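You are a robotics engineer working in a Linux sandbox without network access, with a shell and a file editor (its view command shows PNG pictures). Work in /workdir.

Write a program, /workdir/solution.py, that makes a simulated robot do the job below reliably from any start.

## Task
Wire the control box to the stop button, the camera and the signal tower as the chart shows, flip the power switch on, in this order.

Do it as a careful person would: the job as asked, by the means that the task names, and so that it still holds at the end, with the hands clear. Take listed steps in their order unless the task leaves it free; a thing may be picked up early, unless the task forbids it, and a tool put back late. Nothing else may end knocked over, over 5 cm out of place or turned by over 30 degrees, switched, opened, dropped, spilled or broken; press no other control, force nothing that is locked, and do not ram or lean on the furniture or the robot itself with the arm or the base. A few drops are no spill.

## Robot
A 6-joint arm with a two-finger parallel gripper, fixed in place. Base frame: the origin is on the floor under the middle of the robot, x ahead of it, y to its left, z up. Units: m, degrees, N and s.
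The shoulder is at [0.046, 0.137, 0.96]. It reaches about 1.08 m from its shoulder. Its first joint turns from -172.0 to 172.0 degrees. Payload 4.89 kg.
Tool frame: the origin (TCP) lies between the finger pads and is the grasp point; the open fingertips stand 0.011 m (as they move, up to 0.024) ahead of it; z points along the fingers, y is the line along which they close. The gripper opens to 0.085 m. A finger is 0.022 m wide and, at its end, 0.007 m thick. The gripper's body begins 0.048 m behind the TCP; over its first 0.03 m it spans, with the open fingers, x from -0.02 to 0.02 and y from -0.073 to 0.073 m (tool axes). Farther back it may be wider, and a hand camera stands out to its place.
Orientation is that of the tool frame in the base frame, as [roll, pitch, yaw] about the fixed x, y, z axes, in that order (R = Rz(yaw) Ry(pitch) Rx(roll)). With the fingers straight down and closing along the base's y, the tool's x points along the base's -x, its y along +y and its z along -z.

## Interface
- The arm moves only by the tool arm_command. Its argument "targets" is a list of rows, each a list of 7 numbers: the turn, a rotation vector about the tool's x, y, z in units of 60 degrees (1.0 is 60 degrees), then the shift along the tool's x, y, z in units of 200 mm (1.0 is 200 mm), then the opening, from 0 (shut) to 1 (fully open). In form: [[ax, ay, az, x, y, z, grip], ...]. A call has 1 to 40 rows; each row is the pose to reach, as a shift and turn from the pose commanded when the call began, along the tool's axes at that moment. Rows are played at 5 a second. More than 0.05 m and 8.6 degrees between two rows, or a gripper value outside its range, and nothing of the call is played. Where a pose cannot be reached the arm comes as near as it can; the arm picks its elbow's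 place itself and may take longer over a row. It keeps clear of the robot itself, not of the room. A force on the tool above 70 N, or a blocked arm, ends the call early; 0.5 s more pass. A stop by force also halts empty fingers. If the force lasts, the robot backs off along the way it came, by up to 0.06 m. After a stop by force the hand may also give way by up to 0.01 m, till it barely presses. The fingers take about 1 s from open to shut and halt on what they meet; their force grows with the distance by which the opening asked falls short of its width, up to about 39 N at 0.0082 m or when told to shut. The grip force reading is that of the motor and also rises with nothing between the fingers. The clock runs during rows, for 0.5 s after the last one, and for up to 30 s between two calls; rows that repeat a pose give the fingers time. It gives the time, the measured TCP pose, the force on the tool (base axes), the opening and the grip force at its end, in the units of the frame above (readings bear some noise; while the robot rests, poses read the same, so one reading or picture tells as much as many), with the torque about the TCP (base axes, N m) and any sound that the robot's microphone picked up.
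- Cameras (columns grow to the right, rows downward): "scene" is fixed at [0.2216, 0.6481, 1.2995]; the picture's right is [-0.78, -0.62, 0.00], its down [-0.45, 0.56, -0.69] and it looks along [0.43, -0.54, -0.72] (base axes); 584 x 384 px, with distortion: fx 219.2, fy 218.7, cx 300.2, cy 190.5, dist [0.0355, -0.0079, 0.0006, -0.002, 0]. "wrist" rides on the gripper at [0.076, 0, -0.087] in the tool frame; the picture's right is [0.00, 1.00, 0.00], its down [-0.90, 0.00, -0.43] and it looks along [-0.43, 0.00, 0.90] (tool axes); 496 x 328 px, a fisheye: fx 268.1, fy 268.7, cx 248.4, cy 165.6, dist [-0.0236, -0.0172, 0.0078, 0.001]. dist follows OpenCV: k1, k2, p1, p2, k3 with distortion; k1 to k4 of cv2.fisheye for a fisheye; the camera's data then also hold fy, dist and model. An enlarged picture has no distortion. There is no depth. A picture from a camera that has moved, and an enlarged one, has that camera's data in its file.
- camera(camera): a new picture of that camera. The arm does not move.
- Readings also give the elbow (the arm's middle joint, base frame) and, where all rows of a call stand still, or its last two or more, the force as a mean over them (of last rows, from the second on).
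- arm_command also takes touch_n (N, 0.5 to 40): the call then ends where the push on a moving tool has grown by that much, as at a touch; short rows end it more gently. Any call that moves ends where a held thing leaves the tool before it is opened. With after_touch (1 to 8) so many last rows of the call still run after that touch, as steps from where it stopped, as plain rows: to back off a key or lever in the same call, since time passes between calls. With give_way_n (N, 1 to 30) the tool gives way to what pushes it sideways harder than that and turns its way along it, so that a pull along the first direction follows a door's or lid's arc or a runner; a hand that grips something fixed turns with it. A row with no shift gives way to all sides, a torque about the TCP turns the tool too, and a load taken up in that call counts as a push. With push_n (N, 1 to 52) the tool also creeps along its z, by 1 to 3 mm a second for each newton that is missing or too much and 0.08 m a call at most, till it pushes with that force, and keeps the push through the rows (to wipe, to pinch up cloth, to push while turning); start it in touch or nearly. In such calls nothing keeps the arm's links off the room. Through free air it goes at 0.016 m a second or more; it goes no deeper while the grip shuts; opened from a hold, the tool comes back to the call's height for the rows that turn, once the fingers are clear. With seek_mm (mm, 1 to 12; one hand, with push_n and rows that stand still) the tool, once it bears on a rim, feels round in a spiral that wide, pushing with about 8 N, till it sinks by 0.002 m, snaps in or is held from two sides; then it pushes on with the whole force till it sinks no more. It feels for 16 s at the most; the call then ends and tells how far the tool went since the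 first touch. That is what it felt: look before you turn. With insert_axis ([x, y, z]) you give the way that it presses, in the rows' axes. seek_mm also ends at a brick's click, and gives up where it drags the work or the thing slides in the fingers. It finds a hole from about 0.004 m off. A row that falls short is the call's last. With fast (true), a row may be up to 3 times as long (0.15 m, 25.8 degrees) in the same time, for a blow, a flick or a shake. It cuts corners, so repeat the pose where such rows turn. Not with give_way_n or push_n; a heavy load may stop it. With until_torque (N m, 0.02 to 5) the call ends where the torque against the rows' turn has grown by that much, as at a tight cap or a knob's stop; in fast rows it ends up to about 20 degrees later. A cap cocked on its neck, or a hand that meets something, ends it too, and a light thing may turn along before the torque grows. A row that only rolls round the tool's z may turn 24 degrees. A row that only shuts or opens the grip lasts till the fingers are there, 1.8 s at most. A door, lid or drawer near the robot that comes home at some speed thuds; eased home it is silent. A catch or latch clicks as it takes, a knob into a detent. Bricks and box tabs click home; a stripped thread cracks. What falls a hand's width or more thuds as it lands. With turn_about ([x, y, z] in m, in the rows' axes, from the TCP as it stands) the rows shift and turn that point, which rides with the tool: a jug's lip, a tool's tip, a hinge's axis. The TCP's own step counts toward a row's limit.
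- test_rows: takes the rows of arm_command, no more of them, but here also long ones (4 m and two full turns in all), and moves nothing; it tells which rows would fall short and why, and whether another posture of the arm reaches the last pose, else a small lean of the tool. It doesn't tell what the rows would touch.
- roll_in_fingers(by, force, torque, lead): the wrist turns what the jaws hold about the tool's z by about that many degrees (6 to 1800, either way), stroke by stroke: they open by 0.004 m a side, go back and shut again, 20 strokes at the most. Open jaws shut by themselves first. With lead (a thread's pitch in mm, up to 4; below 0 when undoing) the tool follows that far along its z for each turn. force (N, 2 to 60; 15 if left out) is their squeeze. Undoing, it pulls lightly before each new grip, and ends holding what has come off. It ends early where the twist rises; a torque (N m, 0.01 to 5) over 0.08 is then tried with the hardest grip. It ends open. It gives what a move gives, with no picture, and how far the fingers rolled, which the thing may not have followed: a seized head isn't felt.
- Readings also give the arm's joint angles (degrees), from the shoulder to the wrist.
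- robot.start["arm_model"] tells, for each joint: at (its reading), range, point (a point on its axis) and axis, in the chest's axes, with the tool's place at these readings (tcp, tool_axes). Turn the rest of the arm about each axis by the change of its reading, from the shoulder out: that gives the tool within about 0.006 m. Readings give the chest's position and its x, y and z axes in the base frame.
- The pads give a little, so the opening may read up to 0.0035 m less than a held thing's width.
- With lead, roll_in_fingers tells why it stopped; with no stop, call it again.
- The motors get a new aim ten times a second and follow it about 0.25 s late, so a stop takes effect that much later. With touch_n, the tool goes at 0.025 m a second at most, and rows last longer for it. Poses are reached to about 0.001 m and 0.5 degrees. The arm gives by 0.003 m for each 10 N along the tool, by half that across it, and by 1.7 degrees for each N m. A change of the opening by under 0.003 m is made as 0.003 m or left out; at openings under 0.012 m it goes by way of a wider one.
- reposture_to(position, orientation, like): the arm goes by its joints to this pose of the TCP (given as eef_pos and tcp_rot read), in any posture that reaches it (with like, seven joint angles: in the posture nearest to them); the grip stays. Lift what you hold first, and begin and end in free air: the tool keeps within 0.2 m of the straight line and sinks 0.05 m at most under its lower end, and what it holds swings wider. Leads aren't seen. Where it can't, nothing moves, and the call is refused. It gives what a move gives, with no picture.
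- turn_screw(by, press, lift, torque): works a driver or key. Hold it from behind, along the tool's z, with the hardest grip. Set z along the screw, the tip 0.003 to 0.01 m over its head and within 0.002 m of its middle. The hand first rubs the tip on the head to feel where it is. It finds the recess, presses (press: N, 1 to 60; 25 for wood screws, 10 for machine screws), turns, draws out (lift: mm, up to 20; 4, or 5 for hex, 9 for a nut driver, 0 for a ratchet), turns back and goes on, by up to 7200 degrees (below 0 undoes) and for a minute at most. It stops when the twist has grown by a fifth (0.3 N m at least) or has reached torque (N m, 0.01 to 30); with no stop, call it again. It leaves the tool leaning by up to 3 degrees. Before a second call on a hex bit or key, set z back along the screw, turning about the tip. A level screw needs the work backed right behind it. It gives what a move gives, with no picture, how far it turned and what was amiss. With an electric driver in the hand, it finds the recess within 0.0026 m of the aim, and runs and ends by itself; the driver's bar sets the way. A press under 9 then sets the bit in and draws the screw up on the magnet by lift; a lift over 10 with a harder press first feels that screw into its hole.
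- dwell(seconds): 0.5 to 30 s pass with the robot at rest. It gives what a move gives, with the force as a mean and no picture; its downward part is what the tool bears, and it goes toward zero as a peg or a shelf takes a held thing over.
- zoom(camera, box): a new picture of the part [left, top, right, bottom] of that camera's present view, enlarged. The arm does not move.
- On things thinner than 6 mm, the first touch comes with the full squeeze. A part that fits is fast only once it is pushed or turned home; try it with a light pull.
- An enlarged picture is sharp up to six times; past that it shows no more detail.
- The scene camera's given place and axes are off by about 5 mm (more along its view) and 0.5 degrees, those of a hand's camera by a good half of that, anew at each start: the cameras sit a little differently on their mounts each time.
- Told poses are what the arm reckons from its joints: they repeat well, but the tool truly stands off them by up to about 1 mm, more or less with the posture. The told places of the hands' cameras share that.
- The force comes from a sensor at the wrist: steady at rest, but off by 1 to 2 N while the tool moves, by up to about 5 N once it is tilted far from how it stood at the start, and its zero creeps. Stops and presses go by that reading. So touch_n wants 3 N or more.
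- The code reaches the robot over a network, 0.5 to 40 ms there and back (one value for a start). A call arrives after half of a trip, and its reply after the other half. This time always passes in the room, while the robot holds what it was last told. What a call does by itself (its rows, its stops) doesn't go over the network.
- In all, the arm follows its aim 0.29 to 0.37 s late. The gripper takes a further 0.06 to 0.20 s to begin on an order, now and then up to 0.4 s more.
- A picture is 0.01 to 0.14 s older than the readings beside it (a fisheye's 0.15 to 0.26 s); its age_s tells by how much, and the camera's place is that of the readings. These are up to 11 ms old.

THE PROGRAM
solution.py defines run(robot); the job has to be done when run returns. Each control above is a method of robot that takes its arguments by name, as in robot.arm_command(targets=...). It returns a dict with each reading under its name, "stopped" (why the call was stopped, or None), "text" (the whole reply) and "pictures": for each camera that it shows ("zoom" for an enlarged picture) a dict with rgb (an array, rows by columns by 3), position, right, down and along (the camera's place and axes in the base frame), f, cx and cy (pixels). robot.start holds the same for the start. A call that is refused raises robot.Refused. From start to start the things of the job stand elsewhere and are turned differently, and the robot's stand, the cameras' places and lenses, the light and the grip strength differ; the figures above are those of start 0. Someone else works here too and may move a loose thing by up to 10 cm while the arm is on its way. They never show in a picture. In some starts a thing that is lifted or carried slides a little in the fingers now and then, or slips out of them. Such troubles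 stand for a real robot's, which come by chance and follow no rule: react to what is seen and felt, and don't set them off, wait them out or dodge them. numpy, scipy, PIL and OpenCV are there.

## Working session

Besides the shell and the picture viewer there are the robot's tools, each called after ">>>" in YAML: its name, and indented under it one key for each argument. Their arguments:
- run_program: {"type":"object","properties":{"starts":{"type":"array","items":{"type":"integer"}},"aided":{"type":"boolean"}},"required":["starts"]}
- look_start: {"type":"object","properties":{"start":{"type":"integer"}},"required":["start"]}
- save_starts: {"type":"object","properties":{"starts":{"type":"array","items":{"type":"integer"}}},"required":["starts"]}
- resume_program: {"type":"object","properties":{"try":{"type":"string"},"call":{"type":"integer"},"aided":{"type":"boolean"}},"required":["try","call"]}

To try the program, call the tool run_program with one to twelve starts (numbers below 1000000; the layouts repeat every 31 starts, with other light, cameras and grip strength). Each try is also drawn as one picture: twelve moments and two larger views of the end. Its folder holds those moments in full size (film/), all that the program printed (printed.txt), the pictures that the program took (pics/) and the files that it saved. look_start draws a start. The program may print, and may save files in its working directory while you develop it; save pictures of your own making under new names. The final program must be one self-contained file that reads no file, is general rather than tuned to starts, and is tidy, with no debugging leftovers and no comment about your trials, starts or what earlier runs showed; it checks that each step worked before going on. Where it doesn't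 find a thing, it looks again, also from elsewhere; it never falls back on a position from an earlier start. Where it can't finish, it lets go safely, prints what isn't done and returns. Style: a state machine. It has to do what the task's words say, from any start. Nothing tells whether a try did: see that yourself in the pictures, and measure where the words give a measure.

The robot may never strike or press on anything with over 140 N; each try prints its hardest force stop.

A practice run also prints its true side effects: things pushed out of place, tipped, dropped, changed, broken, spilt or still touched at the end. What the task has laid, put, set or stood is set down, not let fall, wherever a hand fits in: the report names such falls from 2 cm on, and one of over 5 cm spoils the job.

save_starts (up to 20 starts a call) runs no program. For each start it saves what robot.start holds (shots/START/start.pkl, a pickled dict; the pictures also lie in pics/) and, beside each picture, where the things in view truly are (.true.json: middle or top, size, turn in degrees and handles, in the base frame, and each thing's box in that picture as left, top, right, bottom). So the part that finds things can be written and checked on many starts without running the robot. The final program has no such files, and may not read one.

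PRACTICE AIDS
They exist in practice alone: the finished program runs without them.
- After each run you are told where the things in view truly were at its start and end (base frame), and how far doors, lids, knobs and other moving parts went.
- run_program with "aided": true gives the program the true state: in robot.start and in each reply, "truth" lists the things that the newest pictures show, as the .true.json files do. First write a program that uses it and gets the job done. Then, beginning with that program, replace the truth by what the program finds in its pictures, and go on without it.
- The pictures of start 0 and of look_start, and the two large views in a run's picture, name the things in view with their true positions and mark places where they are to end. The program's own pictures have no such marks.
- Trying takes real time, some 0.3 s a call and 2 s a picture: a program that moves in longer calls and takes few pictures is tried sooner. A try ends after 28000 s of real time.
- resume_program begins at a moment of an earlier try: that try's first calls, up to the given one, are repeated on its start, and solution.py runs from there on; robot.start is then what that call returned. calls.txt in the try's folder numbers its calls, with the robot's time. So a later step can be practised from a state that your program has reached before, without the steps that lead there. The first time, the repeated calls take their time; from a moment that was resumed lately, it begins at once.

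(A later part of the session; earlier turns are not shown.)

```bash
cd /workdir && cat dev/p4_leads.py dev/p5_plans.py
```

```text
# ------------------------------------------------------------------------------------ plugs
# A plug's axes: x towards its tip, z up; the origin is where the fingers take it.

TAIL, BODY_REAR, BODY_FRONT = -0.0215, -0.0115, 0.0185
CORD_RADIUS = 0.002


def ring(x, radius, count=16):
    angles = (np.arange(count) + 0.5) * 2 * np.pi / count
    return np.column_stack([np.full(count, x), radius * np.cos(angles), radius * np.sin(angles)])


@dataclass(frozen=True)
class PlugKind:
    width: float
    height: float
    pin: float
    round_pin: bool
    painted: np.ndarray

    @property
    def solids(self):
        """The coloured parts: body and boot."""
        return [self.painted, np.vstack([ring(BODY_REAR, 0.0042), ring(TAIL - 0.0004, 0.0030)])]


BARREL_PLUG = PlugKind(0.0148, 0.0148, 0.009, True, np.vstack(
    [ring(BODY_REAR, 0.0072), ring(BODY_REAR + 0.0006, 0.0077), ring(0.0065, 0.0077)]))
FLAT_PLUG = PlugKind(0.016, 0.013, 0.013, False, np.vstack(
    [corners(np.array([[BODY_REAR, -0.008, -0.0065], [BODY_FRONT, 0.008, 0.0065]])
             + np.outer([1, -1], 1 - axis) * 0.0008) for axis in np.eye(3)]))

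LeadKind = namedtuple("LeadKind", "plug cord_length hue saturation")
LEADS = {"red": LeadKind(BARREL_PLUG, 0.310, 2.0, 0.85),
         "blue": LeadKind(FLAT_PLUG, 0.362, 218.0, 0.62),
         "yellow": LeadKind(BARREL_PLUG, 0.420, 44.0, 0.85)}


@dataclass(frozen=True)
class Plug:
    colour: str
    position: np.ndarray
    axes: np.ndarray

    @classmethod
    def lying(cls, colour, place, heading):
        return cls(colour, np.array([*place[:2], LEADS[colour].plug.height / 2]), turn(heading))

    @classmethod
    def seated(cls, colour, socket):
        return cls(colour, socket - BODY_FRONT * Y, turn(90.0))

    @property
    def kind(self):
        return LEADS[self.colour].plug

    @property
    def heading(self):
        return heading_of(self.axes[:, 0])

    @property
    def pitch(self):
        return float(np.degrees(np.arcsin(self.axes[2, 0])))

    @property
    def tip(self):
        return self.place(X * (BODY_FRONT + self.kind.pin))

    @property
    def box(self):
        """The box, square to the frame, that holds the plug."""
        half = self.kind.width / 2
        points = self.place(corners([[TAIL, -half, -half], [BODY_FRONT, half, half]]))
        return np.array([points.min(axis=0), points.max(axis=0)])

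    @property
    def footprint(self):
        """Points all over the plug, its metal parts too."""
        half = self.kind.width / 2
        body = plane(0.0, X, Y, np.linspace(BODY_REAR, BODY_FRONT, 7), (-half, 0.0, half))
        return np.vstack([self.place(body.reshape(-1, 3)), self.tip])

    def place(self, points):
        return np.asarray(points) @ self.axes.T + self.position

    def nudged(self, change, pivot):
        """The plug shifted, and turned (rotation vector) about a point on its axis, in its own axes."""
        turned = Rotation.from_rotvec(change[3:], degrees=True).as_matrix()
        return Plug(self.colour, self.place(change[:3] + pivot * (X - turned @ X)), self.axes @ turned)

    def carried(self, before, after):
        """Where the plug is once the hand that holds it has gone from one pose to another."""
        turned = after.axes @ before.axes.T
        return Plug(self.colour, after.position + turned @ (self.position - before.position),
                    turned @ self.axes)


def lead_tints(rgb, neutral, evenly_lit=False):
    """How fully each pixel shows each lead's colour; neutral is the colour of the table top.

    evenly_lit: weighs the colour against the table's brightness, so that gloss does not pale it.
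    """
    balanced = cv2.GaussianBlur(rgb.astype(np.float32), (0, 0), 0.6) * np.float32(neutral.mean() / neutral)
    hue = cv2.cvtColor(balanced, cv2.COLOR_RGB2HSV)[..., 0]
    value = neutral.mean() if evenly_lit else balanced.max(axis=2)
    saturation = np.ptp(balanced, axis=2) / (value + 10.0)
    return {colour: (saturation / lead.saturation) ** 1.5 * (abs(wrap(hue - lead.hue)) < 21.0)
            for colour, lead in LEADS.items()}


def beyond_outline(pixels, solid_pixels):
    """How far pixels lie outside the convex hull of others; below zero inside it."""
    hull = cv2.convexHull(np.float32(solid_pixels), returnPoints=False).ravel()
    edges = solid_pixels[np.roll(hull, -1)] - solid_pixels[hull]
    normals = unit(edges[:, ::-1] * [1, -1] + 1e-12)
    return (pixels @ normals.T - np.sum(solid_pixels[hull] * normals, axis=1)).max(axis=1)


PlugFit = namedtuple("PlugFit", "plug overlap")
# How far a plug may be from where it is expected: shifts along and turns about its own axes, and
# the point on its axis that it turns about.
Leeway = namedtuple("Leeway", "spread pivot")
LYING = Leeway([0.010, 0.010, 0.001, 3.0, 4.0, 15.0], 0.0)
HELD = Leeway([0.0015, 0.002, 0.0015, 0.1, 7.0, 0.1], 0.0)
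SEATED = Leeway([0.004, 0.001, 0.0003, 1.0, 1.0, 1.0], 0.0)
HANGING = Leeway([0.003, 0.0007, 0.0007, 1.0, 15.0, 12.0], BODY_FRONT + 0.008)


def plug_mask(view, tint, guess):
    """The pixels of a plug's colour, glossy ones too, without cords and other thin things."""
    tint, value = cv2.GaussianBlur(tint, (0, 0), 1.0), cv2.blur(view.rgb, (3, 3)).max(axis=2)
    own = (tint > 0.5) & view.shadow([guess.place(corners([[-0.022, -0.016, 0.0], [0.022, 0.016, 0.0]]))])
    if not own.any():
        return own
    full = np.percentile(tint[own], 80)
    bright = value > 0.9 * np.median(value[own & (tint >= full)])
    mask = ndimage.binary_fill_holes(tint > np.where(bright, 0.22, 0.6) * full)
    radius = (CORD_RADIUS + 0.00055) / view.grain(guess.place(TAIL * X))
    return ndimage.distance_transform_edt(ndimage.distance_transform_edt(mask) <= radius) <= radius


def fit_plug(view, tints, guess, leeway, pads=()):
    """Fits a plug's outline to its colour in a picture, within about the leeway of a guess.

    pads: the solids that hold the plug; they mirror its colour, so the outline there is left out.
    """
    grain, solids = view.grain(guess.position), guess.kind.solids
    mask = plug_mask(view, tints[guess.colour], guess)
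    unsure = view.shadow(pads, grow=int(0.002 / grain))
    foreign = ndimage.binary_opening(
        sum(tint > 0.6 for colour, tint in tints.items() if colour != guess.colour) > 0, iterations=2)
    edge = (ndimage.binary_erosion(mask, border_value=1) ^ mask) & ~unsure
    beside_foreign = edge & ndimage.binary_dilation(foreign, iterations=4)
    if not pads and beside_foreign.sum() < 0.25 * edge.sum():
        edge &= ~beside_foreign
    pixels = np.argwhere(edge)[::2, ::-1].astype(float)

    def gaps(change, among):
        plug = guess.nudged(change * leeway.spread, leeway.pivot)
        beyond = [beyond_outline(among, view.project(plug.place(solid))) for solid in solids]
        return grain * (0.5 + np.min(beyond, axis=0))

    def misses(change, among, tolerance):
        return np.hstack([np.sqrt(40.0 / len(among)) * np.arctan(gaps(change, among) / tolerance), change])

    change = np.zeros(6)
    for reach, tolerance in ((0.012, 0.002), (0.004, 0.001), (0.002, 0.0005)):
        near = pixels[gaps(change, pixels) < reach]
        if len(near) < 20:
            return PlugFit(guess, 0.0)
        change = least_squares(misses, change, args=(near, tolerance), method="lm", max_nfev=140).x
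    plug = guess.nudged(change * leeway.spread, leeway.pivot)
    outline = view.shadow([plug.place(solid) for solid in solids])
    judged = ndimage.binary_dilation(outline, iterations=int(0.003 / grain)) & ~foreign & ~unsure
    fit_plug.mask = mask  # dev
    return PlugFit(plug, (mask & outline & judged).sum() / max(1, ((mask | outline) & judged).sum()))


# ---------------------------------------------------------------------------- the table top

TABLE = np.array([[-0.372, -0.294], [0.462, 0.080]])
MAP_GRAIN = 0.002
CORD_STEP = 0.005
MAP_POINTS = plane(Z * 0.005, X, Y, *(np.arange(low, high, MAP_GRAIN) for low, high in TABLE.T))


def plug_scores(paint, kind, heading):
    """High where a map shows a plug's body with this heading: a cord behind it and none ahead."""
    cells = np.arange(-24, 25) * MAP_GRAIN
    along, across, _ = np.moveaxis(plane(0.0, X, Y, cells, cells) @ turn(heading), -1, 0)
    front = kind.painted[:, 0].max()
    body = (along > BODY_REAR) & (along < front)

    def weighed(*parts):
        weights = sum(weight * part / part.sum() for weight, part in parts)
        return cv2.filter2D(np.float32(paint), -1, np.float32(weights), borderType=cv2.BORDER_CONSTANT)

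    sides = [weighed((1.0, body & (abs(across - middle) < 0.0022))) for middle in (-0.0045, 0.0045)]
    return np.minimum(*sides) + weighed(
        (0.4, (along > TAIL - 0.014) & (along < BODY_REAR - 0.003) & (abs(across) < 0.0022)),
        (-0.4, body & (abs(abs(across) - 0.013) < 0.003)),
        (-0.4, (along > front + 0.003) & (along < front + 0.024) & (abs(across) < 0.006)))


class TableMap:
    """What an overview shows of the leads: their loose plugs, and where their cords run."""

    def __init__(self, view, neutral, seated):
        """seated: for each socket, the plug that was put into it."""
        self.view = view
        self.tints = tints = lead_tints(view.rgb, neutral, evenly_lit=True)
        self.seated = {socket: plug for socket, plug in seated.items()
                       if tints[plug.colour][view.shadow([plug.place(plug.kind.painted)])].mean() > 0.25}
        hidden = view.shadow([corners(box) for box in (*DEVICES, TABS[0])], grow=3)
        hidden |= view.shadow([corners(plug.box) for plug in self.seated.values()], grow=3)
        seen = view.shows(MAP_POINTS) & (view.sample(MAP_POINTS, hidden) < 0.5)
        self.paint = {colour: np.clip((view.sample(MAP_POINTS, tint) - 0.13) / 0.5, 0.0, 1.0) * seen
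                      for colour, tint in tints.items()}
        self.plugs = {colour: self.find_plugs(colour) for colour in LEADS}

    def open_sockets(self, colour):
        return [socket for socket in WIRING[colour] if socket not in self.seated]

    def tint_at(self, colour, points):
        return self.view.sample(points[None], self.tints[colour])[0]

    def shade(self, colour, points):
        cells = (np.asarray(points)[..., :2] - TABLE[0]) / MAP_GRAIN
        return ndimage.map_coordinates(self.paint[colour], [cells[..., 1], cells[..., 0]], order=1)

    def find_plugs(self, colour):
        """The lead's loose plugs, from left to right."""
        plugs, wanted = [], len(self.open_sockets(colour))
        if not wanted:
            return plugs
        headings = np.arange(0.0, 360.0, 10.0)
        scores = np.array([plug_scores(self.paint[colour], LEADS[colour].plug, heading)
                           for heading in headings])
        while len(plugs) < wanted and scores.max() > 0.7:
            index, *cell = np.unravel_index(np.argmax(scores), scores.shape)
            place = MAP_POINTS[tuple(cell)]
            ways = [Plug.lying(colour, place, headings[index] + half_turn) for half_turn in (0.0, 180.0)]
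            lengths = [min(len(self.cord_from(way)), 12) for way in ways]
            log('   plug?', colour, np.round(place[:2], 3), headings[index], round(float(scores.max()), 2), lengths)  # dev
            if min(lengths) < 12:
                plugs.append(ways[np.argmax(lengths)])
            scores[:, np.linalg.norm(MAP_POINTS - place, axis=2) < 0.035] = 0.0
        return sorted(plugs, key=lambda plug: plug.position[0])

    def cord_from(self, plug):
        """Points along the cord, from the plug's tail on, as far as it can be followed."""
        points, heading, lost = [plug.place(TAIL * X)], plug.heading + 180.0, 0
        bends = np.arange(-36.0, 37.0, 3.0)
        while len(points) * CORD_STEP < LEADS[plug.colour].cord_length and lost * CORD_STEP < 0.04:
            ways = np.array([level(heading + bend) for bend in bends])
            ahead = ways[:, None] * np.linspace(0.003, 0.014 + lost * CORD_STEP, 8)[:, None]
            scores = self.shade(plug.colour, points[-1] + ahead).mean(axis=1) - 0.1 * (bends / 36.0) ** 2
            heading += bends[np.argmax(scores)]
            points.append(points[-1] + CORD_STEP * level(heading))
            lost = 0 if self.shade(plug.colour, points[-1:])[0] > 0.2 else lost + 1
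        return np.array(points[:len(points) - lost]) * [1, 1, 0] + CORD_RADIUS * Z

    def covered_by(self, colour):
        """The places on the table that a lead covers, also where it runs under another."""
        return np.vstack([MAP_POINTS[self.paint[colour] > 0.5],
                          *(plug.footprint for plug in self.plugs[colour]),
                          *(self.cord_from(plug) for plug in self.plugs[colour])])


# --------------------------------------------------------------------------------- planning

HOVER = 0.06
CARRY_HEIGHT = 0.052
OVER_CORDS = 0.0038
FIRM_TILTS = (20.0, 25.0, 15.0, 30.0)
LOOP_DEPTH = 0.19
WORK_AREA = np.array([[-0.335, -0.262], [0.415, -0.075]])
# Where the left and right plugs of a lead may wait, clear of the loops of the leads before it.
PARKING = {"blue": ((-0.070, -0.130), (0.335, -0.160)), "yellow": ((-0.075, -0.245), (0.385, -0.240))}

Grasp = namedtuple("Grasp", "pose opening firm")
Tug = namedtuple("Tug", "colour grasp goal")


def pinching(point, heading, tilt, above=0.0):
    """The pose that has a point between the pads, and the fingertips on the table or above it."""
    sine, cosine = np.sin(np.radians(abs(tilt))), np.cos(np.radians(tilt))
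    height = above + FINGER_REACH * cosine + FINGER_HALF_WIDTH * sine
    return Pose.putting(-Z * (height - point[2]) / cosine, point, heading, tilt)


def within(area, points):
    points = np.asarray(points)[..., :2]
    return np.all((points >= area[0]) & (points <= area[1]), axis=-1)


def dragged(chain, goals):
    """Where a limp chain of points ends up when its first point is led straight to each goal."""
    links = np.linalg.norm(np.diff(chain, axis=0), axis=1)
    chains = np.repeat(chain[:, None], len(goals), axis=1)
    for share in np.linspace(0.0, 1.0, 16)[1:]:
        chains[0] = chain[0] + (goals - chain[0]) * share
        for k, link in enumerate(links):
            chains[k + 1] = chains[k] + link * unit(chains[k + 1] - chains[k] + 1e-9)
    return chains.transpose(1, 0, 2)


def any_near(points, place, heading, along, across):
    """Whether one of the points lies in a rectangle round a place, given by its half sides."""
    return bool(np.any(np.all(abs((points - place) @ turn(heading))[:, :2] < (along, across), axis=1)))


class Planner:
    """Finds grasps and places that suit the arm and the table as the last overview showed it."""

    def __init__(self, arm, table, failed):
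        """failed: the TCP's places at grasps that did not work out."""
        self.arm, self.table, self.failed = arm, table, failed
        stubs = [[plug.box + [[0.0, -0.03, -0.004], [0.0, 0.0, 0.0]]] for plug in table.seated.values()]
        self.fixed = np.vstack([DEVICES, TABS, *stubs])
        self.covered = {colour: table.covered_by(colour) for colour in LEADS}
        self.others = {colour: np.vstack([self.covered[other] for other in LEADS if other != colour])
                       for colour in LEADS}

    def plugs_beside(self, plug):
        """Points all over the other loose plugs."""
        others = [other for plugs in self.table.plugs.values() for other in plugs
                  if other.colour != plug.colour or np.linalg.norm(other.position - plug.position) > 0.02]
        return np.vstack([np.empty((0, 3)), *(other.footprint for other in others)])

    def suits(self, grasp):
        """Whether the hand can come down to the grasp, and has not failed there twice."""
        alike = [np.linalg.norm(place - grasp.pose.position) < 0.012 for place in self.failed]
        poses = [grasp.pose.shifted(Z * rise) for rise in (0.0, HOVER / 2, HOVER)]
        return sum(alike) < 2 and all(
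            self.arm.reaches(pose) and clearance(pose, grasp.opening, self.fixed) > 0.004 for pose in poses)

    def plug_grasp(self, plug, tilts, above=0.0):
        """A grasp with room for the fingers; their tips stay so far above the table."""
        cords, bodies = self.others[plug.colour], self.plugs_beside(plug)
        for tilt, slack in product(tilts, (0.015, 0.008)):
            opening = plug.kind.width + slack
            if any_near(bodies, plug.position, plug.heading, 0.016, opening / 2 + 0.014 - above / 2):
                continue
            if not above and any_near(cords, plug.position, plug.heading, 0.014, opening / 2 + 0.008):
                continue
            grasp = Grasp(pinching(plug.position, plug.heading, tilt, above), opening,
                          firm=not above and tilt in FIRM_TILTS)
            if self.suits(grasp):
                return grasp
        return None

    def firm_grasp(self, plug):
        """A deep grasp from behind, fit for pushing the plug home."""
        return self.plug_grasp(plug, FIRM_TILTS)

    def light_grasp(self, plug):
        """A grasp fit for moving the plug elsewhere; it stays above any cords that lie beside it."""
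        top = plug.place(np.linspace([-0.009, 0.0, 0.006], [0.012, 0.0, 0.006], 8))
        if any(self.table.tint_at(colour, top).max() > 0.4 for colour in set(LEADS) - {plug.colour}):
            return None
        return self.plug_grasp(plug, (5.0, -5.0)) or self.plug_grasp(plug, (0.0, 10.0, 20.0), OVER_CORDS)

    def cord_grasp(self, point, heading, avoided):
        opening = 0.016
        if any_near(avoided, point, heading, 0.022, opening / 2 + 0.009):
            return None
        grasps = (Grasp(pinching(point, heading + half_turn, tilt), opening, False)
                  for tilt in (0.0, 8.0, -8.0) for half_turn in (0.0, 180.0))
        return next(filter(self.suits, grasps), None)

    def openness(self, plug):
        """How much room there is around a plug, up to what is plenty."""
        gaps = np.linalg.norm((self.others[plug.colour] - plug.position)[:, :2], axis=1)
        edge = min(*(plug.position[:2] - WORK_AREA[0]), *(WORK_AREA[1] - plug.position[:2]))
        return min(0.04, gaps.min(initial=1.0), 0.02 + edge)

    def tethered(self, colour, places, cord_length):
        """Whether so much cord reaches from the lead's seated plug, if any, to each of the places."""
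        gaps = [np.linalg.norm(places - plug.place(TAIL * X), axis=-1)
                for plug in self.table.seated.values() if plug.colour == colour]
        return np.max([np.zeros(np.shape(places)[:-1]), *gaps], axis=0) < cord_length - 0.04

    def spot_near(self, plug, wanted, heading):
        """A place near a wanted one to lay the plug, from which it can be taken firmly."""
        steps = np.arange(-0.12, 0.121, 0.015)
        places = plane(np.array([*wanted[:2], 0.0]), X, Y, steps, steps).reshape(-1, 3)
        places = places[within(WORK_AREA, places)
                        & self.tethered(plug.colour, places, LEADS[plug.colour].cord_length)]
        spots = [Plug.lying(plug.colour, place, heading) for place in places]
        spots.sort(key=lambda spot: np.linalg.norm(spot.position[:2] - wanted[:2]) - 4.0 * self.openness(spot))
        return next((spot for spot in spots
                     if self.arm.reaches(pinching(spot.position, heading, 15.0).shifted(Z * HOVER), 0.0)
                     and self.firm_grasp(spot)), None)

    def in_the_way(self, colour, of):
        """Whether a loose lead lies where another's loop is to hang."""
        left, right = (SOCKET_X[socket] for socket in WIRING[of])
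        loop = [[left - 0.03, -LOOP_DEPTH], [right + 0.02, 0.0]]
        return within(np.array(loop), self.covered[colour]).sum() > 12

    def tug(self, plug):
        """A pull on its cord that frees the plug; if need be, other loose cords come along."""
        wired = [self.covered[colour] for colour in LEADS
                 if colour != plug.colour and len(self.table.open_sockets(colour)) < 2]
        return (self.tug_avoiding(plug, self.others[plug.colour])
                or self.tug_avoiding(plug, np.vstack([self.plugs_beside(plug), *wired])))

    def tug_avoiding(self, plug, avoided):
        cord, bodies = self.table.cord_from(plug), self.plugs_beside(plug)
        shifts = np.array([level(heading) * length for heading in np.arange(0.0, 360.0, 30.0)
                           for length in (0.04, 0.07, 0.10, 0.14)])
        options = []
        for index in range(5, len(cord) - 2, 2):
            rest = LEADS[plug.colour].cord_length - index * CORD_STEP
            if rest < (0.12 if len(self.table.open_sockets(plug.colour)) == 1 else 0.03):
                break
            grasp = self.cord_grasp(cord[index], heading_of(cord[index - 2] - cord[index + 2]), avoided)
            goals = cord[index] + shifts
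            free = np.linalg.norm(goals[:, None] - bodies, axis=2).min(axis=1, initial=1.0) > 0.025
            goals = goals[free & within(WORK_AREA, goals) & self.tethered(plug.colour, goals, rest)]
            if grasp is None or not len(goals):
                continue
            chain = np.vstack([cord[index:1:-4], cord[0], plug.position * [1, 1, 0] + CORD_RADIUS * Z])
            for goal, (*_, tail, place) in zip(goals, dragged(chain, goals)):
                moved = Plug.lying(plug.colour, place, heading_of(place - tail))
                tug = Tug(plug.colour, grasp, grasp.pose.shifted(goal - cord[index]))
                cost = (0.15 * np.linalg.norm(goal - cord[index]) + 0.1 * index * CORD_STEP
                        + 0.0001 * abs(wrap(moved.heading - plug.heading)) - self.openness(moved))
                if np.linalg.norm(moved.position - plug.position) > 0.02:
                    options.append((cost, moved, tug))
        options = [(moved, tug) for _, moved, tug in sorted(options, key=lambda option: option[0])[:250]
                   if self.arm.reaches(tug.goal)]
        freeing = (tug for moved, tug in options if self.firm_grasp(moved))
        return next(freeing, options[0][1] if options else None)
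```

```bash
cd /workdir && cat dev/p6_job.py
```

```text
# ---------------------------------------------------------------------------------- the job

# Hand camera views of the sockets: x along the row, heading, tilt and distance.
SOCKET_VIEWS = [(-0.07, 90, 40, 0.25), (-0.20, 120, 40, 0.22), (-0.15, 55, 30, 0.23), (0.02, 120, 40, 0.22),
                (0.14, 90, 25, 0.24), (0.20, 60, 40, 0.22), (0.24, 90, 40, 0.22)]
# Hand camera places for an overview of the table, with the hand's tilt.
OVERVIEWS = [((0.02, -0.18, 0.38), -5.5), ((-0.05, -0.22, 0.42), -3.0), ((0.10, -0.24, 0.39), 0.0)]
# Where a plug is tried on its socket, one place after the other.
TRIES = np.array([(0, 0, 0), (0, 0, -1.8), (0, 0, 1.8), (1.4, 0, 0), (-1.4, 0, 0), (0, 0, -3.5), (0, 0, 3.5)]) / 1000
# Where, ahead of the TCP and above it, the middle of a plug must be for a hard push.
FIRM_HOLD = np.array([[-0.005, -0.0255], [0.008, -0.010]])
STAND_OFF = 0.030
LOOK_BACK = np.array([0.0, -0.02, 0.06])
FIRM_PUSH = 20.0
HARDEST_PUSH = 54.0
PAST_THE_RIM = 0.0032
MOST_PARKINGS = 3
MOST_SETBACKS = 40
MOST_OVERVIEWS = 70


class Job:
    """The state machine: each state is a method that returns the next one."""

    def __init__(self, robot):
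        self.robot = robot
        self.arm = Arm(robot)
        self.survey = self.lens = self.neutral = self.table = self.planner = None
        self.plug = self.grasp = self.socket = self.spot = self.tug = None
        self.held = None                # the plug in the fingers, in the hand's axes
        self.socket_shift = np.zeros(3)
        self.seated = {}                # for each socket, the plug that is home in it
        self.in_doubt = None            # a socket in which a plug may have been left loose
        self.parked = Counter()
        self.failed = []                # where grasps have failed since the last plug went home
        self.powered = False
        self.setbacks = self.overviews = self.blind_looks = self.tries = 0

    def run(self):
        state = self.find_rig
        while state:
            log('STATE', state.__name__)  # dev
            try:
                state = state()
            except (Setback, self.robot.Refused, ValueError, cv2.error) as trouble:
                print(f"{state.__name__}: {trouble}")
                log('SETBACK', state.__name__, trouble)  # dev
                if state in (self.hover_over_plug, self.take_plug, self.pull_cord) and self.grasp:
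                    self.failed.append(self.grasp.pose.position)
                self.setbacks += 1
                state = self.recover if self.setbacks <= MOST_SETBACKS + 3 else None
        self.report()

    # ------------------------------------------------------------------------------ helpers

    def picture(self):
        return self.robot.camera(camera="wrist")["pictures"]["wrist"]

    def close_up(self, points):
        """An enlarged view of the points through the hand camera."""
        picture = self.survey.pictures[0]
        position, axes = self.arm.reading()
        lens = axes @ self.lens
        now = {**picture, "position": position + lens[:, 3], "right": lens[:, 0], "down": lens[:, 1],
               "along": lens[:, 2]}
        pixels = self.survey.view(now).project(points)
        size = np.array(picture["rgb"].shape[1::-1])
        side = np.clip(np.ptp(pixels, axis=0).max(), 90, size.min())
        corner = np.clip((pixels.min(axis=0) + pixels.max(axis=0) - side) / 2, 0, size - side)
        box = [int(value) for value in (*corner, *corner + side)]
        return self.survey.view(self.robot.zoom(camera="wrist", box=box)["pictures"]["zoom"])

    def sight_plug(self, guess, leeway, also=()):
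        around = guess.place(corners([[TAIL - 0.012, -0.02, -0.01], [0.035, 0.02, 0.01]]))
        view = self.close_up(np.vstack([around, *also]))
        pads = [self.arm.measured.place(finger_outline(self.arm.width, side)[0]) for side in (-1, 1) if self.held]
        fit = fit_plug(view, lead_tints(view.rgb, self.neutral), guess, leeway, pads)
        dev_fit(self, view, guess, fit)  # dev
        return fit, view

    def obstacles(self):
        return np.vstack([DEVICES, *([plug.box] for plug in self.seated.values())])

    def travel(self, goal, opening):
        """Takes the empty hand to a pose, over or past everything that stands on the table."""
        arm, obstacles, narrow = self.arm, self.obstacles(), min(opening, self.arm.opening)
        least = min(0.012, clearance(goal, narrow, obstacles) - 0.001)

        def route(height, back):
            lifted, gate = arm.pose.raised_to(height), goal.raised_to(height)
            return [lifted, lifted.shifted(-Y * back), gate.shifted(-Y * back), goal]

        def merits(waypoints):
            lift, across = (len(arm.way(waypoints[:count], 0.02)) for count in (1, 2))
            poses = arm.way(waypoints, 0.02)
            return (all(clearance(pose, narrow, obstacles) > least for pose in poses[across - 1:]),
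                    all(arm.reaches(pose, 0.0) for pose in poses[lift - 1:]))

        lifted, *onward = max((route(height, back) for height in (0.09, 0.12, 0.15, 0.19, 0.24)
                               for back in (0.0, 0.06)), key=merits)
        if lifted.position[2] > arm.pose.position[2] + 0.001:
            arm.move(lifted, step=0.025)
        if narrow < arm.opening - 0.002:
            arm.set_opening(narrow)
        arm.go(*onward)
        if opening > arm.opening + 0.002:
            arm.set_opening(opening)

    def touch_down(self, pose, beyond=0.004):
        """Lowers the hand to a pose until it feels something. Gives how far short of it that was."""
        if not self.arm.move(pose.shifted(Z * 0.012), step=0.01, touch=6.0):
            self.arm.move(pose.shifted(-Z * beyond), step=0.002, touch=4.0)
        return self.arm.measured.position[2] - pose.position[2]

    def home(self, socket):
        """The plug that belongs in a socket, as it is when it is home."""
        colour = next(colour for colour, sockets in WIRING.items() if socket in sockets)
        return Plug.seated(colour, self.survey.sockets[socket])

    def leaning(self, held, goal):
        """The hand's pose that has a held plug at a goal; a round one may be rolled, to spare the arm."""
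        tilt = np.clip(-held.pitch, 11.0, 32.0) + goal.pitch
        leans = (0.0, 10.0, -10.0, 20.0, -20.0) if held.kind.round_pin else (0.0,)
        poses = [Pose.putting(held.tip, goal.tip, goal.heading, tilt, lean) for lean in leans]
        return next((pose for pose in poses if self.arm.reaches(pose, 0.04)),
                    max(poses, key=lambda pose: self.arm.posture(pose)[2]))

    def at_socket(self, depth):
        """The hand's pose that has the held plug's tip so deep in its socket."""
        return self.leaning(self.held, self.home(self.socket)).shifted(Y * (depth - self.held.kind.pin))

    def held_plug(self):
        return self.held.carried(HAND, self.arm.measured)

    def check_hold(self):
        if not 0.011 < self.arm.width < 0.022:
            raise Setback(f"the {self.held.colour} plug is not in the fingers")

    # ------------------------------------------------------------------------ finding things

    def find_rig(self):
        """Finds the row of devices roughly: in the scene camera, else by a look around."""
        self.arm.frame = BASE
        scene = self.robot.camera(camera="scene") if self.setbacks else self.robot.start
        rig = find_rig(scene["pictures"]["scene"])
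        for bearing, tilt in [(b, t) for t in (15.0, 30.0) for b in (50.0, 20.0, 80.0, -10.0, -40.0)]:
            if rig is not None:
                break
            self.arm.go(Pose(level(bearing) * 0.5 + Z * 1.15, bearing, tilt))
            rig = find_rig(self.picture())
        if rig is None:
            raise Setback("the devices are nowhere to be seen")
        self.arm.frame = rig
        return self.survey_sockets

    def survey_sockets(self):
        """Measures the sockets and the hand camera's mount."""
        for x in (0.0, -0.06, 0.06):
            pose = Pose.looking([x, 0.0, 0.06], 0.42, 90.0, 10.0)
            if self.arm.reaches(pose):
                self.arm.go(pose.raised_to(self.arm.pose.position[2]), pose)
                rig = find_rig(self.picture())
                if rig is not None:
                    break
        else:
            raise Setback("the hand camera does not show the devices")
        survey = Survey(rig)
        for x, heading, tilt, distance in SOCKET_VIEWS:
            self.arm.frame = survey.frame
            pose = Pose.looking([x, 0.0, SOCKET_Z], distance, heading, tilt)
            if self.arm.reaches(pose):
                self.arm.go(pose)
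                survey.add(self.picture())
        if survey.seldom_seen():
            raise Setback(f"no clear sight of the sockets {survey.seldom_seen()}")
        position, axes = self.arm.reading()
        last = survey.pictures[-1]
        self.lens = axes.T @ np.column_stack([last["right"], last["down"], last["along"],
                                              last["position"] - position])
        self.survey, self.arm.frame = survey, survey.frame
        dev_survey(self)  # dev
        return self.look_over

    def look_over(self):
        """Takes an overview of the table."""
        self.overviews += 1
        if self.overviews > MOST_OVERVIEWS:
            return self.withdraw
        place, tilt = OVERVIEWS[self.blind_looks % len(OVERVIEWS)]
        self.travel(Pose.putting(CAMERA_PLACE, place, 90.0, tilt), FULL_OPENING)
        self.map_table(self.picture())
        return self.feel_table if self.survey.table_height is None else self.choose

    def map_table(self, picture):
        view = self.survey.view(picture)
        bare = MAP_POINTS[within(WORK_AREA, MAP_POINTS) & view.shows(MAP_POINTS)]
        self.neutral = np.median(view.rgb[tuple(np.int32(view.project(bare)).T[::-1])], axis=0)
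        self.table = TableMap(view, self.neutral, self.seated)
        self.seated = dict(self.table.seated)
        self.planner = Planner(self.arm, self.table, self.failed)
        dev_map(self)  # dev

    def feel_table(self):
        """Touches a bare spot of the table, which pins down the heights of the survey."""
        spots = plane(0.0, X, Y, np.arange(-0.15, 0.15, 0.02), np.arange(-0.26, -0.07, 0.02)).reshape(-1, 3)
        covered = np.vstack(list(self.planner.covered.values()))
        spot = max(spots, key=lambda spot: np.linalg.norm(covered - spot, axis=1).min(initial=1.0))
        pose = pinching(spot, 90.0, 0.0)
        self.travel(pose.shifted(Z * HOVER), 0.015)
        height = self.touch_down(pose, 0.008)
        if abs(height) > 0.0065:
            raise Setback("the table is not where it was seen")
        self.arm.move(pose.shifted(Z * HOVER))
        self.survey.table_height = self.survey.frame.origin[2] + height
        self.survey.fit()
        self.arm.frame = self.survey.frame
        dev_survey(self)  # dev
        self.map_table(self.table.view.picture)
        return self.choose

    # ------------------------------------------------------------------------------ deciding

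    def choose(self):
        """Picks the next plug to move: out of the way of the lead in turn, or into its socket."""
        waiting = [colour for colour in WIRING if self.table.open_sockets(colour)]
        if not waiting:
            return self.check_wiring
        colour, self.socket, self.spot = waiting[0], None, None
        if self.choose_parking(colour):
            return self.plan_grasp
        sockets, plugs = self.table.open_sockets(colour), self.table.plugs[colour]
        if len(plugs) < len(sockets):
            self.blind_looks += 1
            if not plugs or self.blind_looks % len(OVERVIEWS):
                raise Setback(f"a {colour} plug is not in sight")
        self.blind_looks = 0
        self.plug, self.socket = max(zip(plugs, sockets), key=lambda pair: (
            self.planner.firm_grasp(pair[0]) is not None, self.planner.light_grasp(pair[0]) is not None))
        return self.plan_grasp

    def choose_parking(self, in_turn):
        """Chooses a plug, and a spot for it, of a lead that lies where an earlier one's loop belongs."""
        order = list(WIRING)
        for colour in reversed(PARKING):
            earlier = order[:min(order.index(in_turn) + 1, order.index(colour))]
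            if len(self.table.plugs[colour]) < 2 or not any(self.planner.in_the_way(colour, of) for of in earlier):
                continue
            for end, heading in ((1, 0.0), (0, 180.0)):
                plug, wanted = self.table.plugs[colour][end], np.array(PARKING[colour][end])
                if self.parked[colour, end] < MOST_PARKINGS:
                    spot = self.planner.spot_near(plug, wanted, heading)
                    if spot and np.linalg.norm(spot.position - plug.position) > 0.035:
                        self.parked[colour, end] += 1
                        self.plug, self.spot = plug, spot
                        return True
        return False

    def choose_grasp(self):
        self.grasp = self.planner.firm_grasp(self.plug) or self.planner.light_grasp(self.plug)
        return self.grasp

    def plan_grasp(self):
        """Plans to take the chosen plug; where the hand cannot get at it, to tug it free first."""
        if self.choose_grasp():
            return self.hover_over_plug
        self.tug = self.planner.tug(self.plug)
        if self.tug is None:
            self.blind_looks += 1
            self.failed.clear()
            raise Setback(f"there is no room to take the {self.plug.colour} lead")
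        return self.pull_cord

    # ------------------------------------------------------------------------ moving a lead

    def hover_over_plug(self):
        """Goes over the chosen plug and measures it from close by."""
        for _ in range(3):
            self.travel(self.grasp.pose.shifted(Z * HOVER), self.grasp.opening)
            fit, _ = self.sight_plug(self.plug, LYING)
            if fit.overlap < 0.7:
                raise Setback(f"the {self.plug.colour} plug is not where it was seen")
            moved = np.linalg.norm(fit.plug.position - self.plug.position)
            self.plug = fit.plug
            if not self.choose_grasp():
                return self.plan_grasp
            if moved < 0.014:
                return self.take_plug
        raise Setback(f"the {self.plug.colour} plug does not lie still")

    def grip(self, grasp):
        """Comes down to a grasp by feel and shuts the fingers."""
        self.arm.move(grasp.pose.shifted(Z * 0.03), opening=grasp.opening, step=0.02)
        short = self.touch_down(grasp.pose, 0.0 if grasp.pose.lowest > 0.002 else 0.003)
        log('   short', round(short * 1e3, 1))  # dev
        if short > 0.002:
            raise Setback("the fingers came down on something")
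        self.arm.move(self.arm.measured.shifted(Z * 0.0006))
        self.arm.set_opening(0.0)

    def note_hold(self):
        """Notes where the chosen plug sits in the fingers that have just shut on it."""
        plug = self.plug.carried(self.arm.measured, HAND)
        self.held = Plug(plug.colour, plug.position * [1, 0, 1], turn(0.0, plug.pitch))
        self.check_hold()

    def take_plug(self):
        self.grip(self.grasp)
        self.note_hold()
        if self.socket and self.grasp.firm and self.plug.kind.width - 0.001 < self.arm.width < 0.0167:
            return self.carry_to_socket
        if self.spot is None:
            front = self.survey.sockets[self.socket] - Y * 0.11
            onward = unit(front - self.plug.position) * 0.04
            self.spot = self.planner.spot_near(self.plug, self.plug.position + onward, self.plug.heading)
        if self.spot is None:
            raise Setback(f"there is no room to lay the {self.plug.colour} plug down")
        return self.lay_plug

    def draw(self, *waypoints):
        """Moves what is held, but does not pull hard on it."""
        if self.arm.move(*waypoints, step=0.02, touch=9.0):
            raise Setback("the lead has caught on something")

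    def carry(self, goal):
        """Lifts the held plug a little and takes it, clear of the devices, to above a pose."""
        lifted, goal = (pose.shifted(Z * (CARRY_HEIGHT - pose.place(self.held.position)[2]))
                        for pose in (self.arm.pose, goal))
        nearest = max(-0.035, lifted.place(self.held.tip)[1] + 0.002)
        for back in (0.0, 0.02, 0.04, 0.07, 0.10):
            route = [lifted, lifted.shifted(-Y * back), goal]
            if all(clearance(pose, self.arm.width, self.obstacles()) > 0.004
                   and pose.place(self.held.tip)[1] < nearest for pose in self.arm.way(route, 0.01)[5:]):
                break
        self.draw(*route)
        self.check_hold()

    def carry_to_socket(self):
        self.carry(self.at_socket(-0.07))
        self.arm.go(self.at_socket(-STAND_OFF), step=0.01)
        self.tries = 0
        return self.aim

    def lay_plug(self):
        poses = (Pose.putting(self.held.position, self.spot.position, self.spot.heading, tilt)
                 for tilt in (self.arm.pose.tilt, 15.0))
        pose = next((pose for pose in poses if self.arm.reaches(pose.shifted(Z * 0.045), 0.0)), None)
        if pose is None:
            raise Setback("the spot for the plug is out of reach")
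        self.carry(pose)
        self.set_down()
        return self.look_over

    def set_down(self):
        self.touch_down(self.arm.pose.shifted(-Z * (self.held_plug().position[2] - 0.007)), 0.001)
        self.held = None
        self.arm.set_opening(self.arm.width + 0.012)

    def pull_cord(self):
        """Pinches a cord and draws it to another place."""
        colour, grasp, goal = self.tug
        self.grasp = grasp
        log('   tug', colour, np.round(grasp.pose.position, 3), np.round(goal.position, 3))  # dev
        self.travel(grasp.pose.shifted(Z * HOVER), grasp.opening)
        self.grip(grasp)
        if not 0.0008 < self.arm.width < 0.0095:
            raise Setback(f"the fingers did not get the {colour} cord")
        lift = Z * 0.022
        self.draw(grasp.pose.shifted(lift), goal.shifted(lift))
        self.arm.move(goal.shifted(Z * 0.004), step=0.006, touch=5.0)
        self.arm.set_opening(grasp.opening)
        return self.look_over

    # ---------------------------------------------------------------------------- plugging in

    def aim(self):
        """Measures the held plug and its socket in one picture."""
        self.check_hold()
        socket = self.survey.sockets[self.socket]
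        around = socket + corners([[-0.014, 0.0, -0.013], [0.014, 0.0, 0.013]])
        fit, view = self.sight_plug(self.held_plug(), HELD, [around])
        held = fit.plug.carried(self.arm.measured, HAND)
        log('   held', np.round(held.position * 1e3, 1), round(held.pitch, 1))  # dev
        if fit.overlap < 0.88 or not 7.0 < -held.pitch < 36.0 or not within(FIRM_HOLD, held.position[::2]):
            raise Setback(f"the {held.colour} plug has shifted too far in the fingers")
        seen = sight_socket(view, self.socket, socket, 0.003)
        self.held, self.socket_shift = held, np.zeros(3) if seen is None else seen - socket
        log('   socket', seen is not None and np.round(self.socket_shift * 1e3, 1))  # dev
        return self.push_home

    def push_home(self):
        """Pushes the plug in step by step until it snaps home; backs off if it meets the rim."""
        shift = self.socket_shift + TRIES[self.tries]
        travel, pin = -0.004, self.held.kind.pin
        wanted = self.at_socket(travel).shifted(shift)
        self.arm.move(wanted.shifted(-Y * 0.004), step=0.008)
        self.arm.move(wanted, step=0.002, rest=2)
        miss = (wanted.place(self.held.tip) - self.held_plug().tip) * [1, 0, 1]
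        log('   miss', np.round(miss * 1e3, 1))  # dev
        shift = shift + 0.6 * miss
        idle, self.arm.sounds, self.in_doubt = self.arm.force, [], self.socket
        depth = push = 0.0
        while push < HARDEST_PUSH and depth < pin + 0.006 and (push < 15.0 or depth > PAST_THE_RIM):
            travel += 0.004 if push < 5.0 or (depth > PAST_THE_RIM and push < 30.0) else 0.0025
            if travel > pin + 0.03:
                break
            self.arm.move(self.at_socket(travel).shifted(shift), step=0.002, rest=2)
            load, depth = self.arm.force - idle, self.held_plug().tip[1]
            push = -load[1]
            log('   push', round(travel * 1e3, 1), round(depth * 1e3, 1), np.round(load, 1), self.arm.sounds[-1], dev_truth(self, self.held_plug()))  # dev
            if self.arm.heard("snap") and push > FIRM_PUSH:
                break
            shift = shift + np.clip(load * [1, 0, 1] / 9000.0, -0.0006, 0.0006)
        if self.arm.heard("snap"):
            return self.let_go_of_plug
        self.arm.go(self.at_socket(-0.004).shifted(shift), self.at_socket(-STAND_OFF), step=0.006)
        self.tries += 1
        if self.tries == len(TRIES):
            raise Setback(f"the {self.held.colour} plug does not go into {self.socket}")
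        return self.aim

    def let_go_of_plug(self):
        """Takes the push off the plug that has snapped home, opens and backs away."""
        self.seated[self.socket] = self.home(self.socket)
        self.failed.clear()
        for _ in range(3):
            if -self.arm.force[1] < 4.0:
                break
            self.arm.move(self.arm.pose.shifted(Y * (self.arm.force[1] + 2.0) / 3000.0), step=0.003, rest=2)
        self.held = None
        self.arm.set_opening(0.030)
        pose = self.arm.pose
        self.arm.go(pose.shifted(pose.axes[:, 2] * 0.03), pose.shifted(LOOK_BACK), step=0.015)
        return self.inspect_socket

    def holding(self, plug):
        """The hand's pose that would hold a plug at its socket firmly."""
        return self.leaning(Plug(plug.colour, -Z * 0.021, turn(0.0, -20.0)), plug)

    def is_home(self, socket):
        """Takes a close look at a socket: whether its plug has snapped and sits at full depth."""
        plug = self.home(socket)
        pose = self.holding(plug).shifted(LOOK_BACK)
        if np.linalg.norm(pose.position - self.arm.pose.position) > 0.03:
            self.travel(pose, 0.030)
        fit, _ = self.sight_plug(plug, SEATED)
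        short = plug.position - fit.plug.position
        return socket in self.seated and fit.overlap > 0.7 and abs(short[0]) < 0.004 and short[1] < 0.0022

    def inspect_socket(self):
        """Looks at the socket in doubt; a plug that hangs loosely in it is pushed in anew."""
        self.socket = self.in_doubt
        if not self.is_home(self.socket):
            self.seated.pop(self.socket, None)
            home = self.home(self.socket)
            fit, _ = self.sight_plug(replace(home, position=home.position - Y * 0.006), HANGING)
            if fit.overlap > 0.8 and np.linalg.norm(fit.plug.tip - home.tip) < home.kind.pin + 0.004:
                self.plug = fit.plug
                return self.retake_plug
        self.in_doubt = None
        return self.look_over

    def retake_plug(self):
        """Takes a plug that hangs in its socket and draws it back."""
        pose = self.holding(self.plug)
        self.arm.move(pose.shifted(pose.axes[:, 2] * 0.04), opening=0.030, step=0.015)
        if self.arm.move(pose, step=0.005, rest=1, touch=6.0):
            raise Setback("the fingers came down on something")
        self.arm.set_opening(0.0)
        self.note_hold()
        self.arm.go(pose.shifted(-self.plug.axes[:, 0] * 0.02), self.at_socket(-STAND_OFF), step=0.004)
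        self.tries = 0
        return self.aim

    # ------------------------------------------------------------------------------ finishing

    def check_wiring(self):
        """Looks closely at every plug once more before the power goes on."""
        for socket in sorted(self.seated, key=SOCKET_X.get, reverse=True):
            if not self.is_home(socket):
                self.in_doubt = socket
                return self.inspect_socket
        return self.switch_on

    def switch_on(self):
        """Presses the rocker's ON end with the shut fingers, then feels whether it has stayed down."""
        top = Pose(ROCKER + X * 0.008 + Z * (FINGER_REACH + 0.004), 90.0)
        self.travel(top.shifted(Z * 0.04), 0.0)
        idle, self.arm.sounds = self.arm.force, []
        self.touch_down(top, 0.008)
        while not self.arm.heard("click") and self.arm.measured.position[2] > top.position[2] - 0.0034:
            if (self.arm.force - idle)[2] > 45.0 or self.arm.pose.position[2] < top.position[2] - 0.025:
                break
            self.arm.move(self.arm.pose.shifted(-Z * 0.002), rest=2)
        self.arm.go(top.shifted(Z * 0.013), step=0.01)
        height = self.touch_down(top, 0.008)
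        log('   rocker', height, self.arm.heard("click"))  # dev
        self.powered = -0.0062 < height < -0.0022
        if not self.powered:
            raise Setback("the power switch has not gone over")
        return self.withdraw

    def recover(self):
        """Sets down what the fingers hold, and starts again from a look at the table."""
        giving_up = self.setbacks >= MOST_SETBACKS
        if self.survey is None:
            return None if giving_up else self.find_rig
        if self.held is not None and self.arm.width > 0.008:
            back = self.arm.pose.shifted(Y * min(0.0, -0.085 - self.held_plug().position[1]))
            if not (self.arm.move(back, step=0.01, touch=12.0) and self.in_doubt):
                self.set_down()
        self.held = None
        self.arm.set_opening(max(self.arm.opening, self.arm.width + 0.010))
        if giving_up:
            return self.withdraw
        return self.inspect_socket if self.in_doubt else self.look_over

    def withdraw(self):
        place, tilt = OVERVIEWS[0]
        self.travel(Pose.putting(CAMERA_PLACE, place, 90.0, tilt), FULL_OPENING)
        self.picture()  # dev
        return None

    def report(self):
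        missing = [f"the {colour} lead is not in {socket}" for colour, sockets in WIRING.items()
                   for socket in sockets if socket not in self.seated]
        missing += [] if self.powered else ["the power is not on"]
        print("Not done: " + "; ".join(missing) if missing else "All three leads are wired and the power is on.")


def run(robot):
    Job(robot).run()
```

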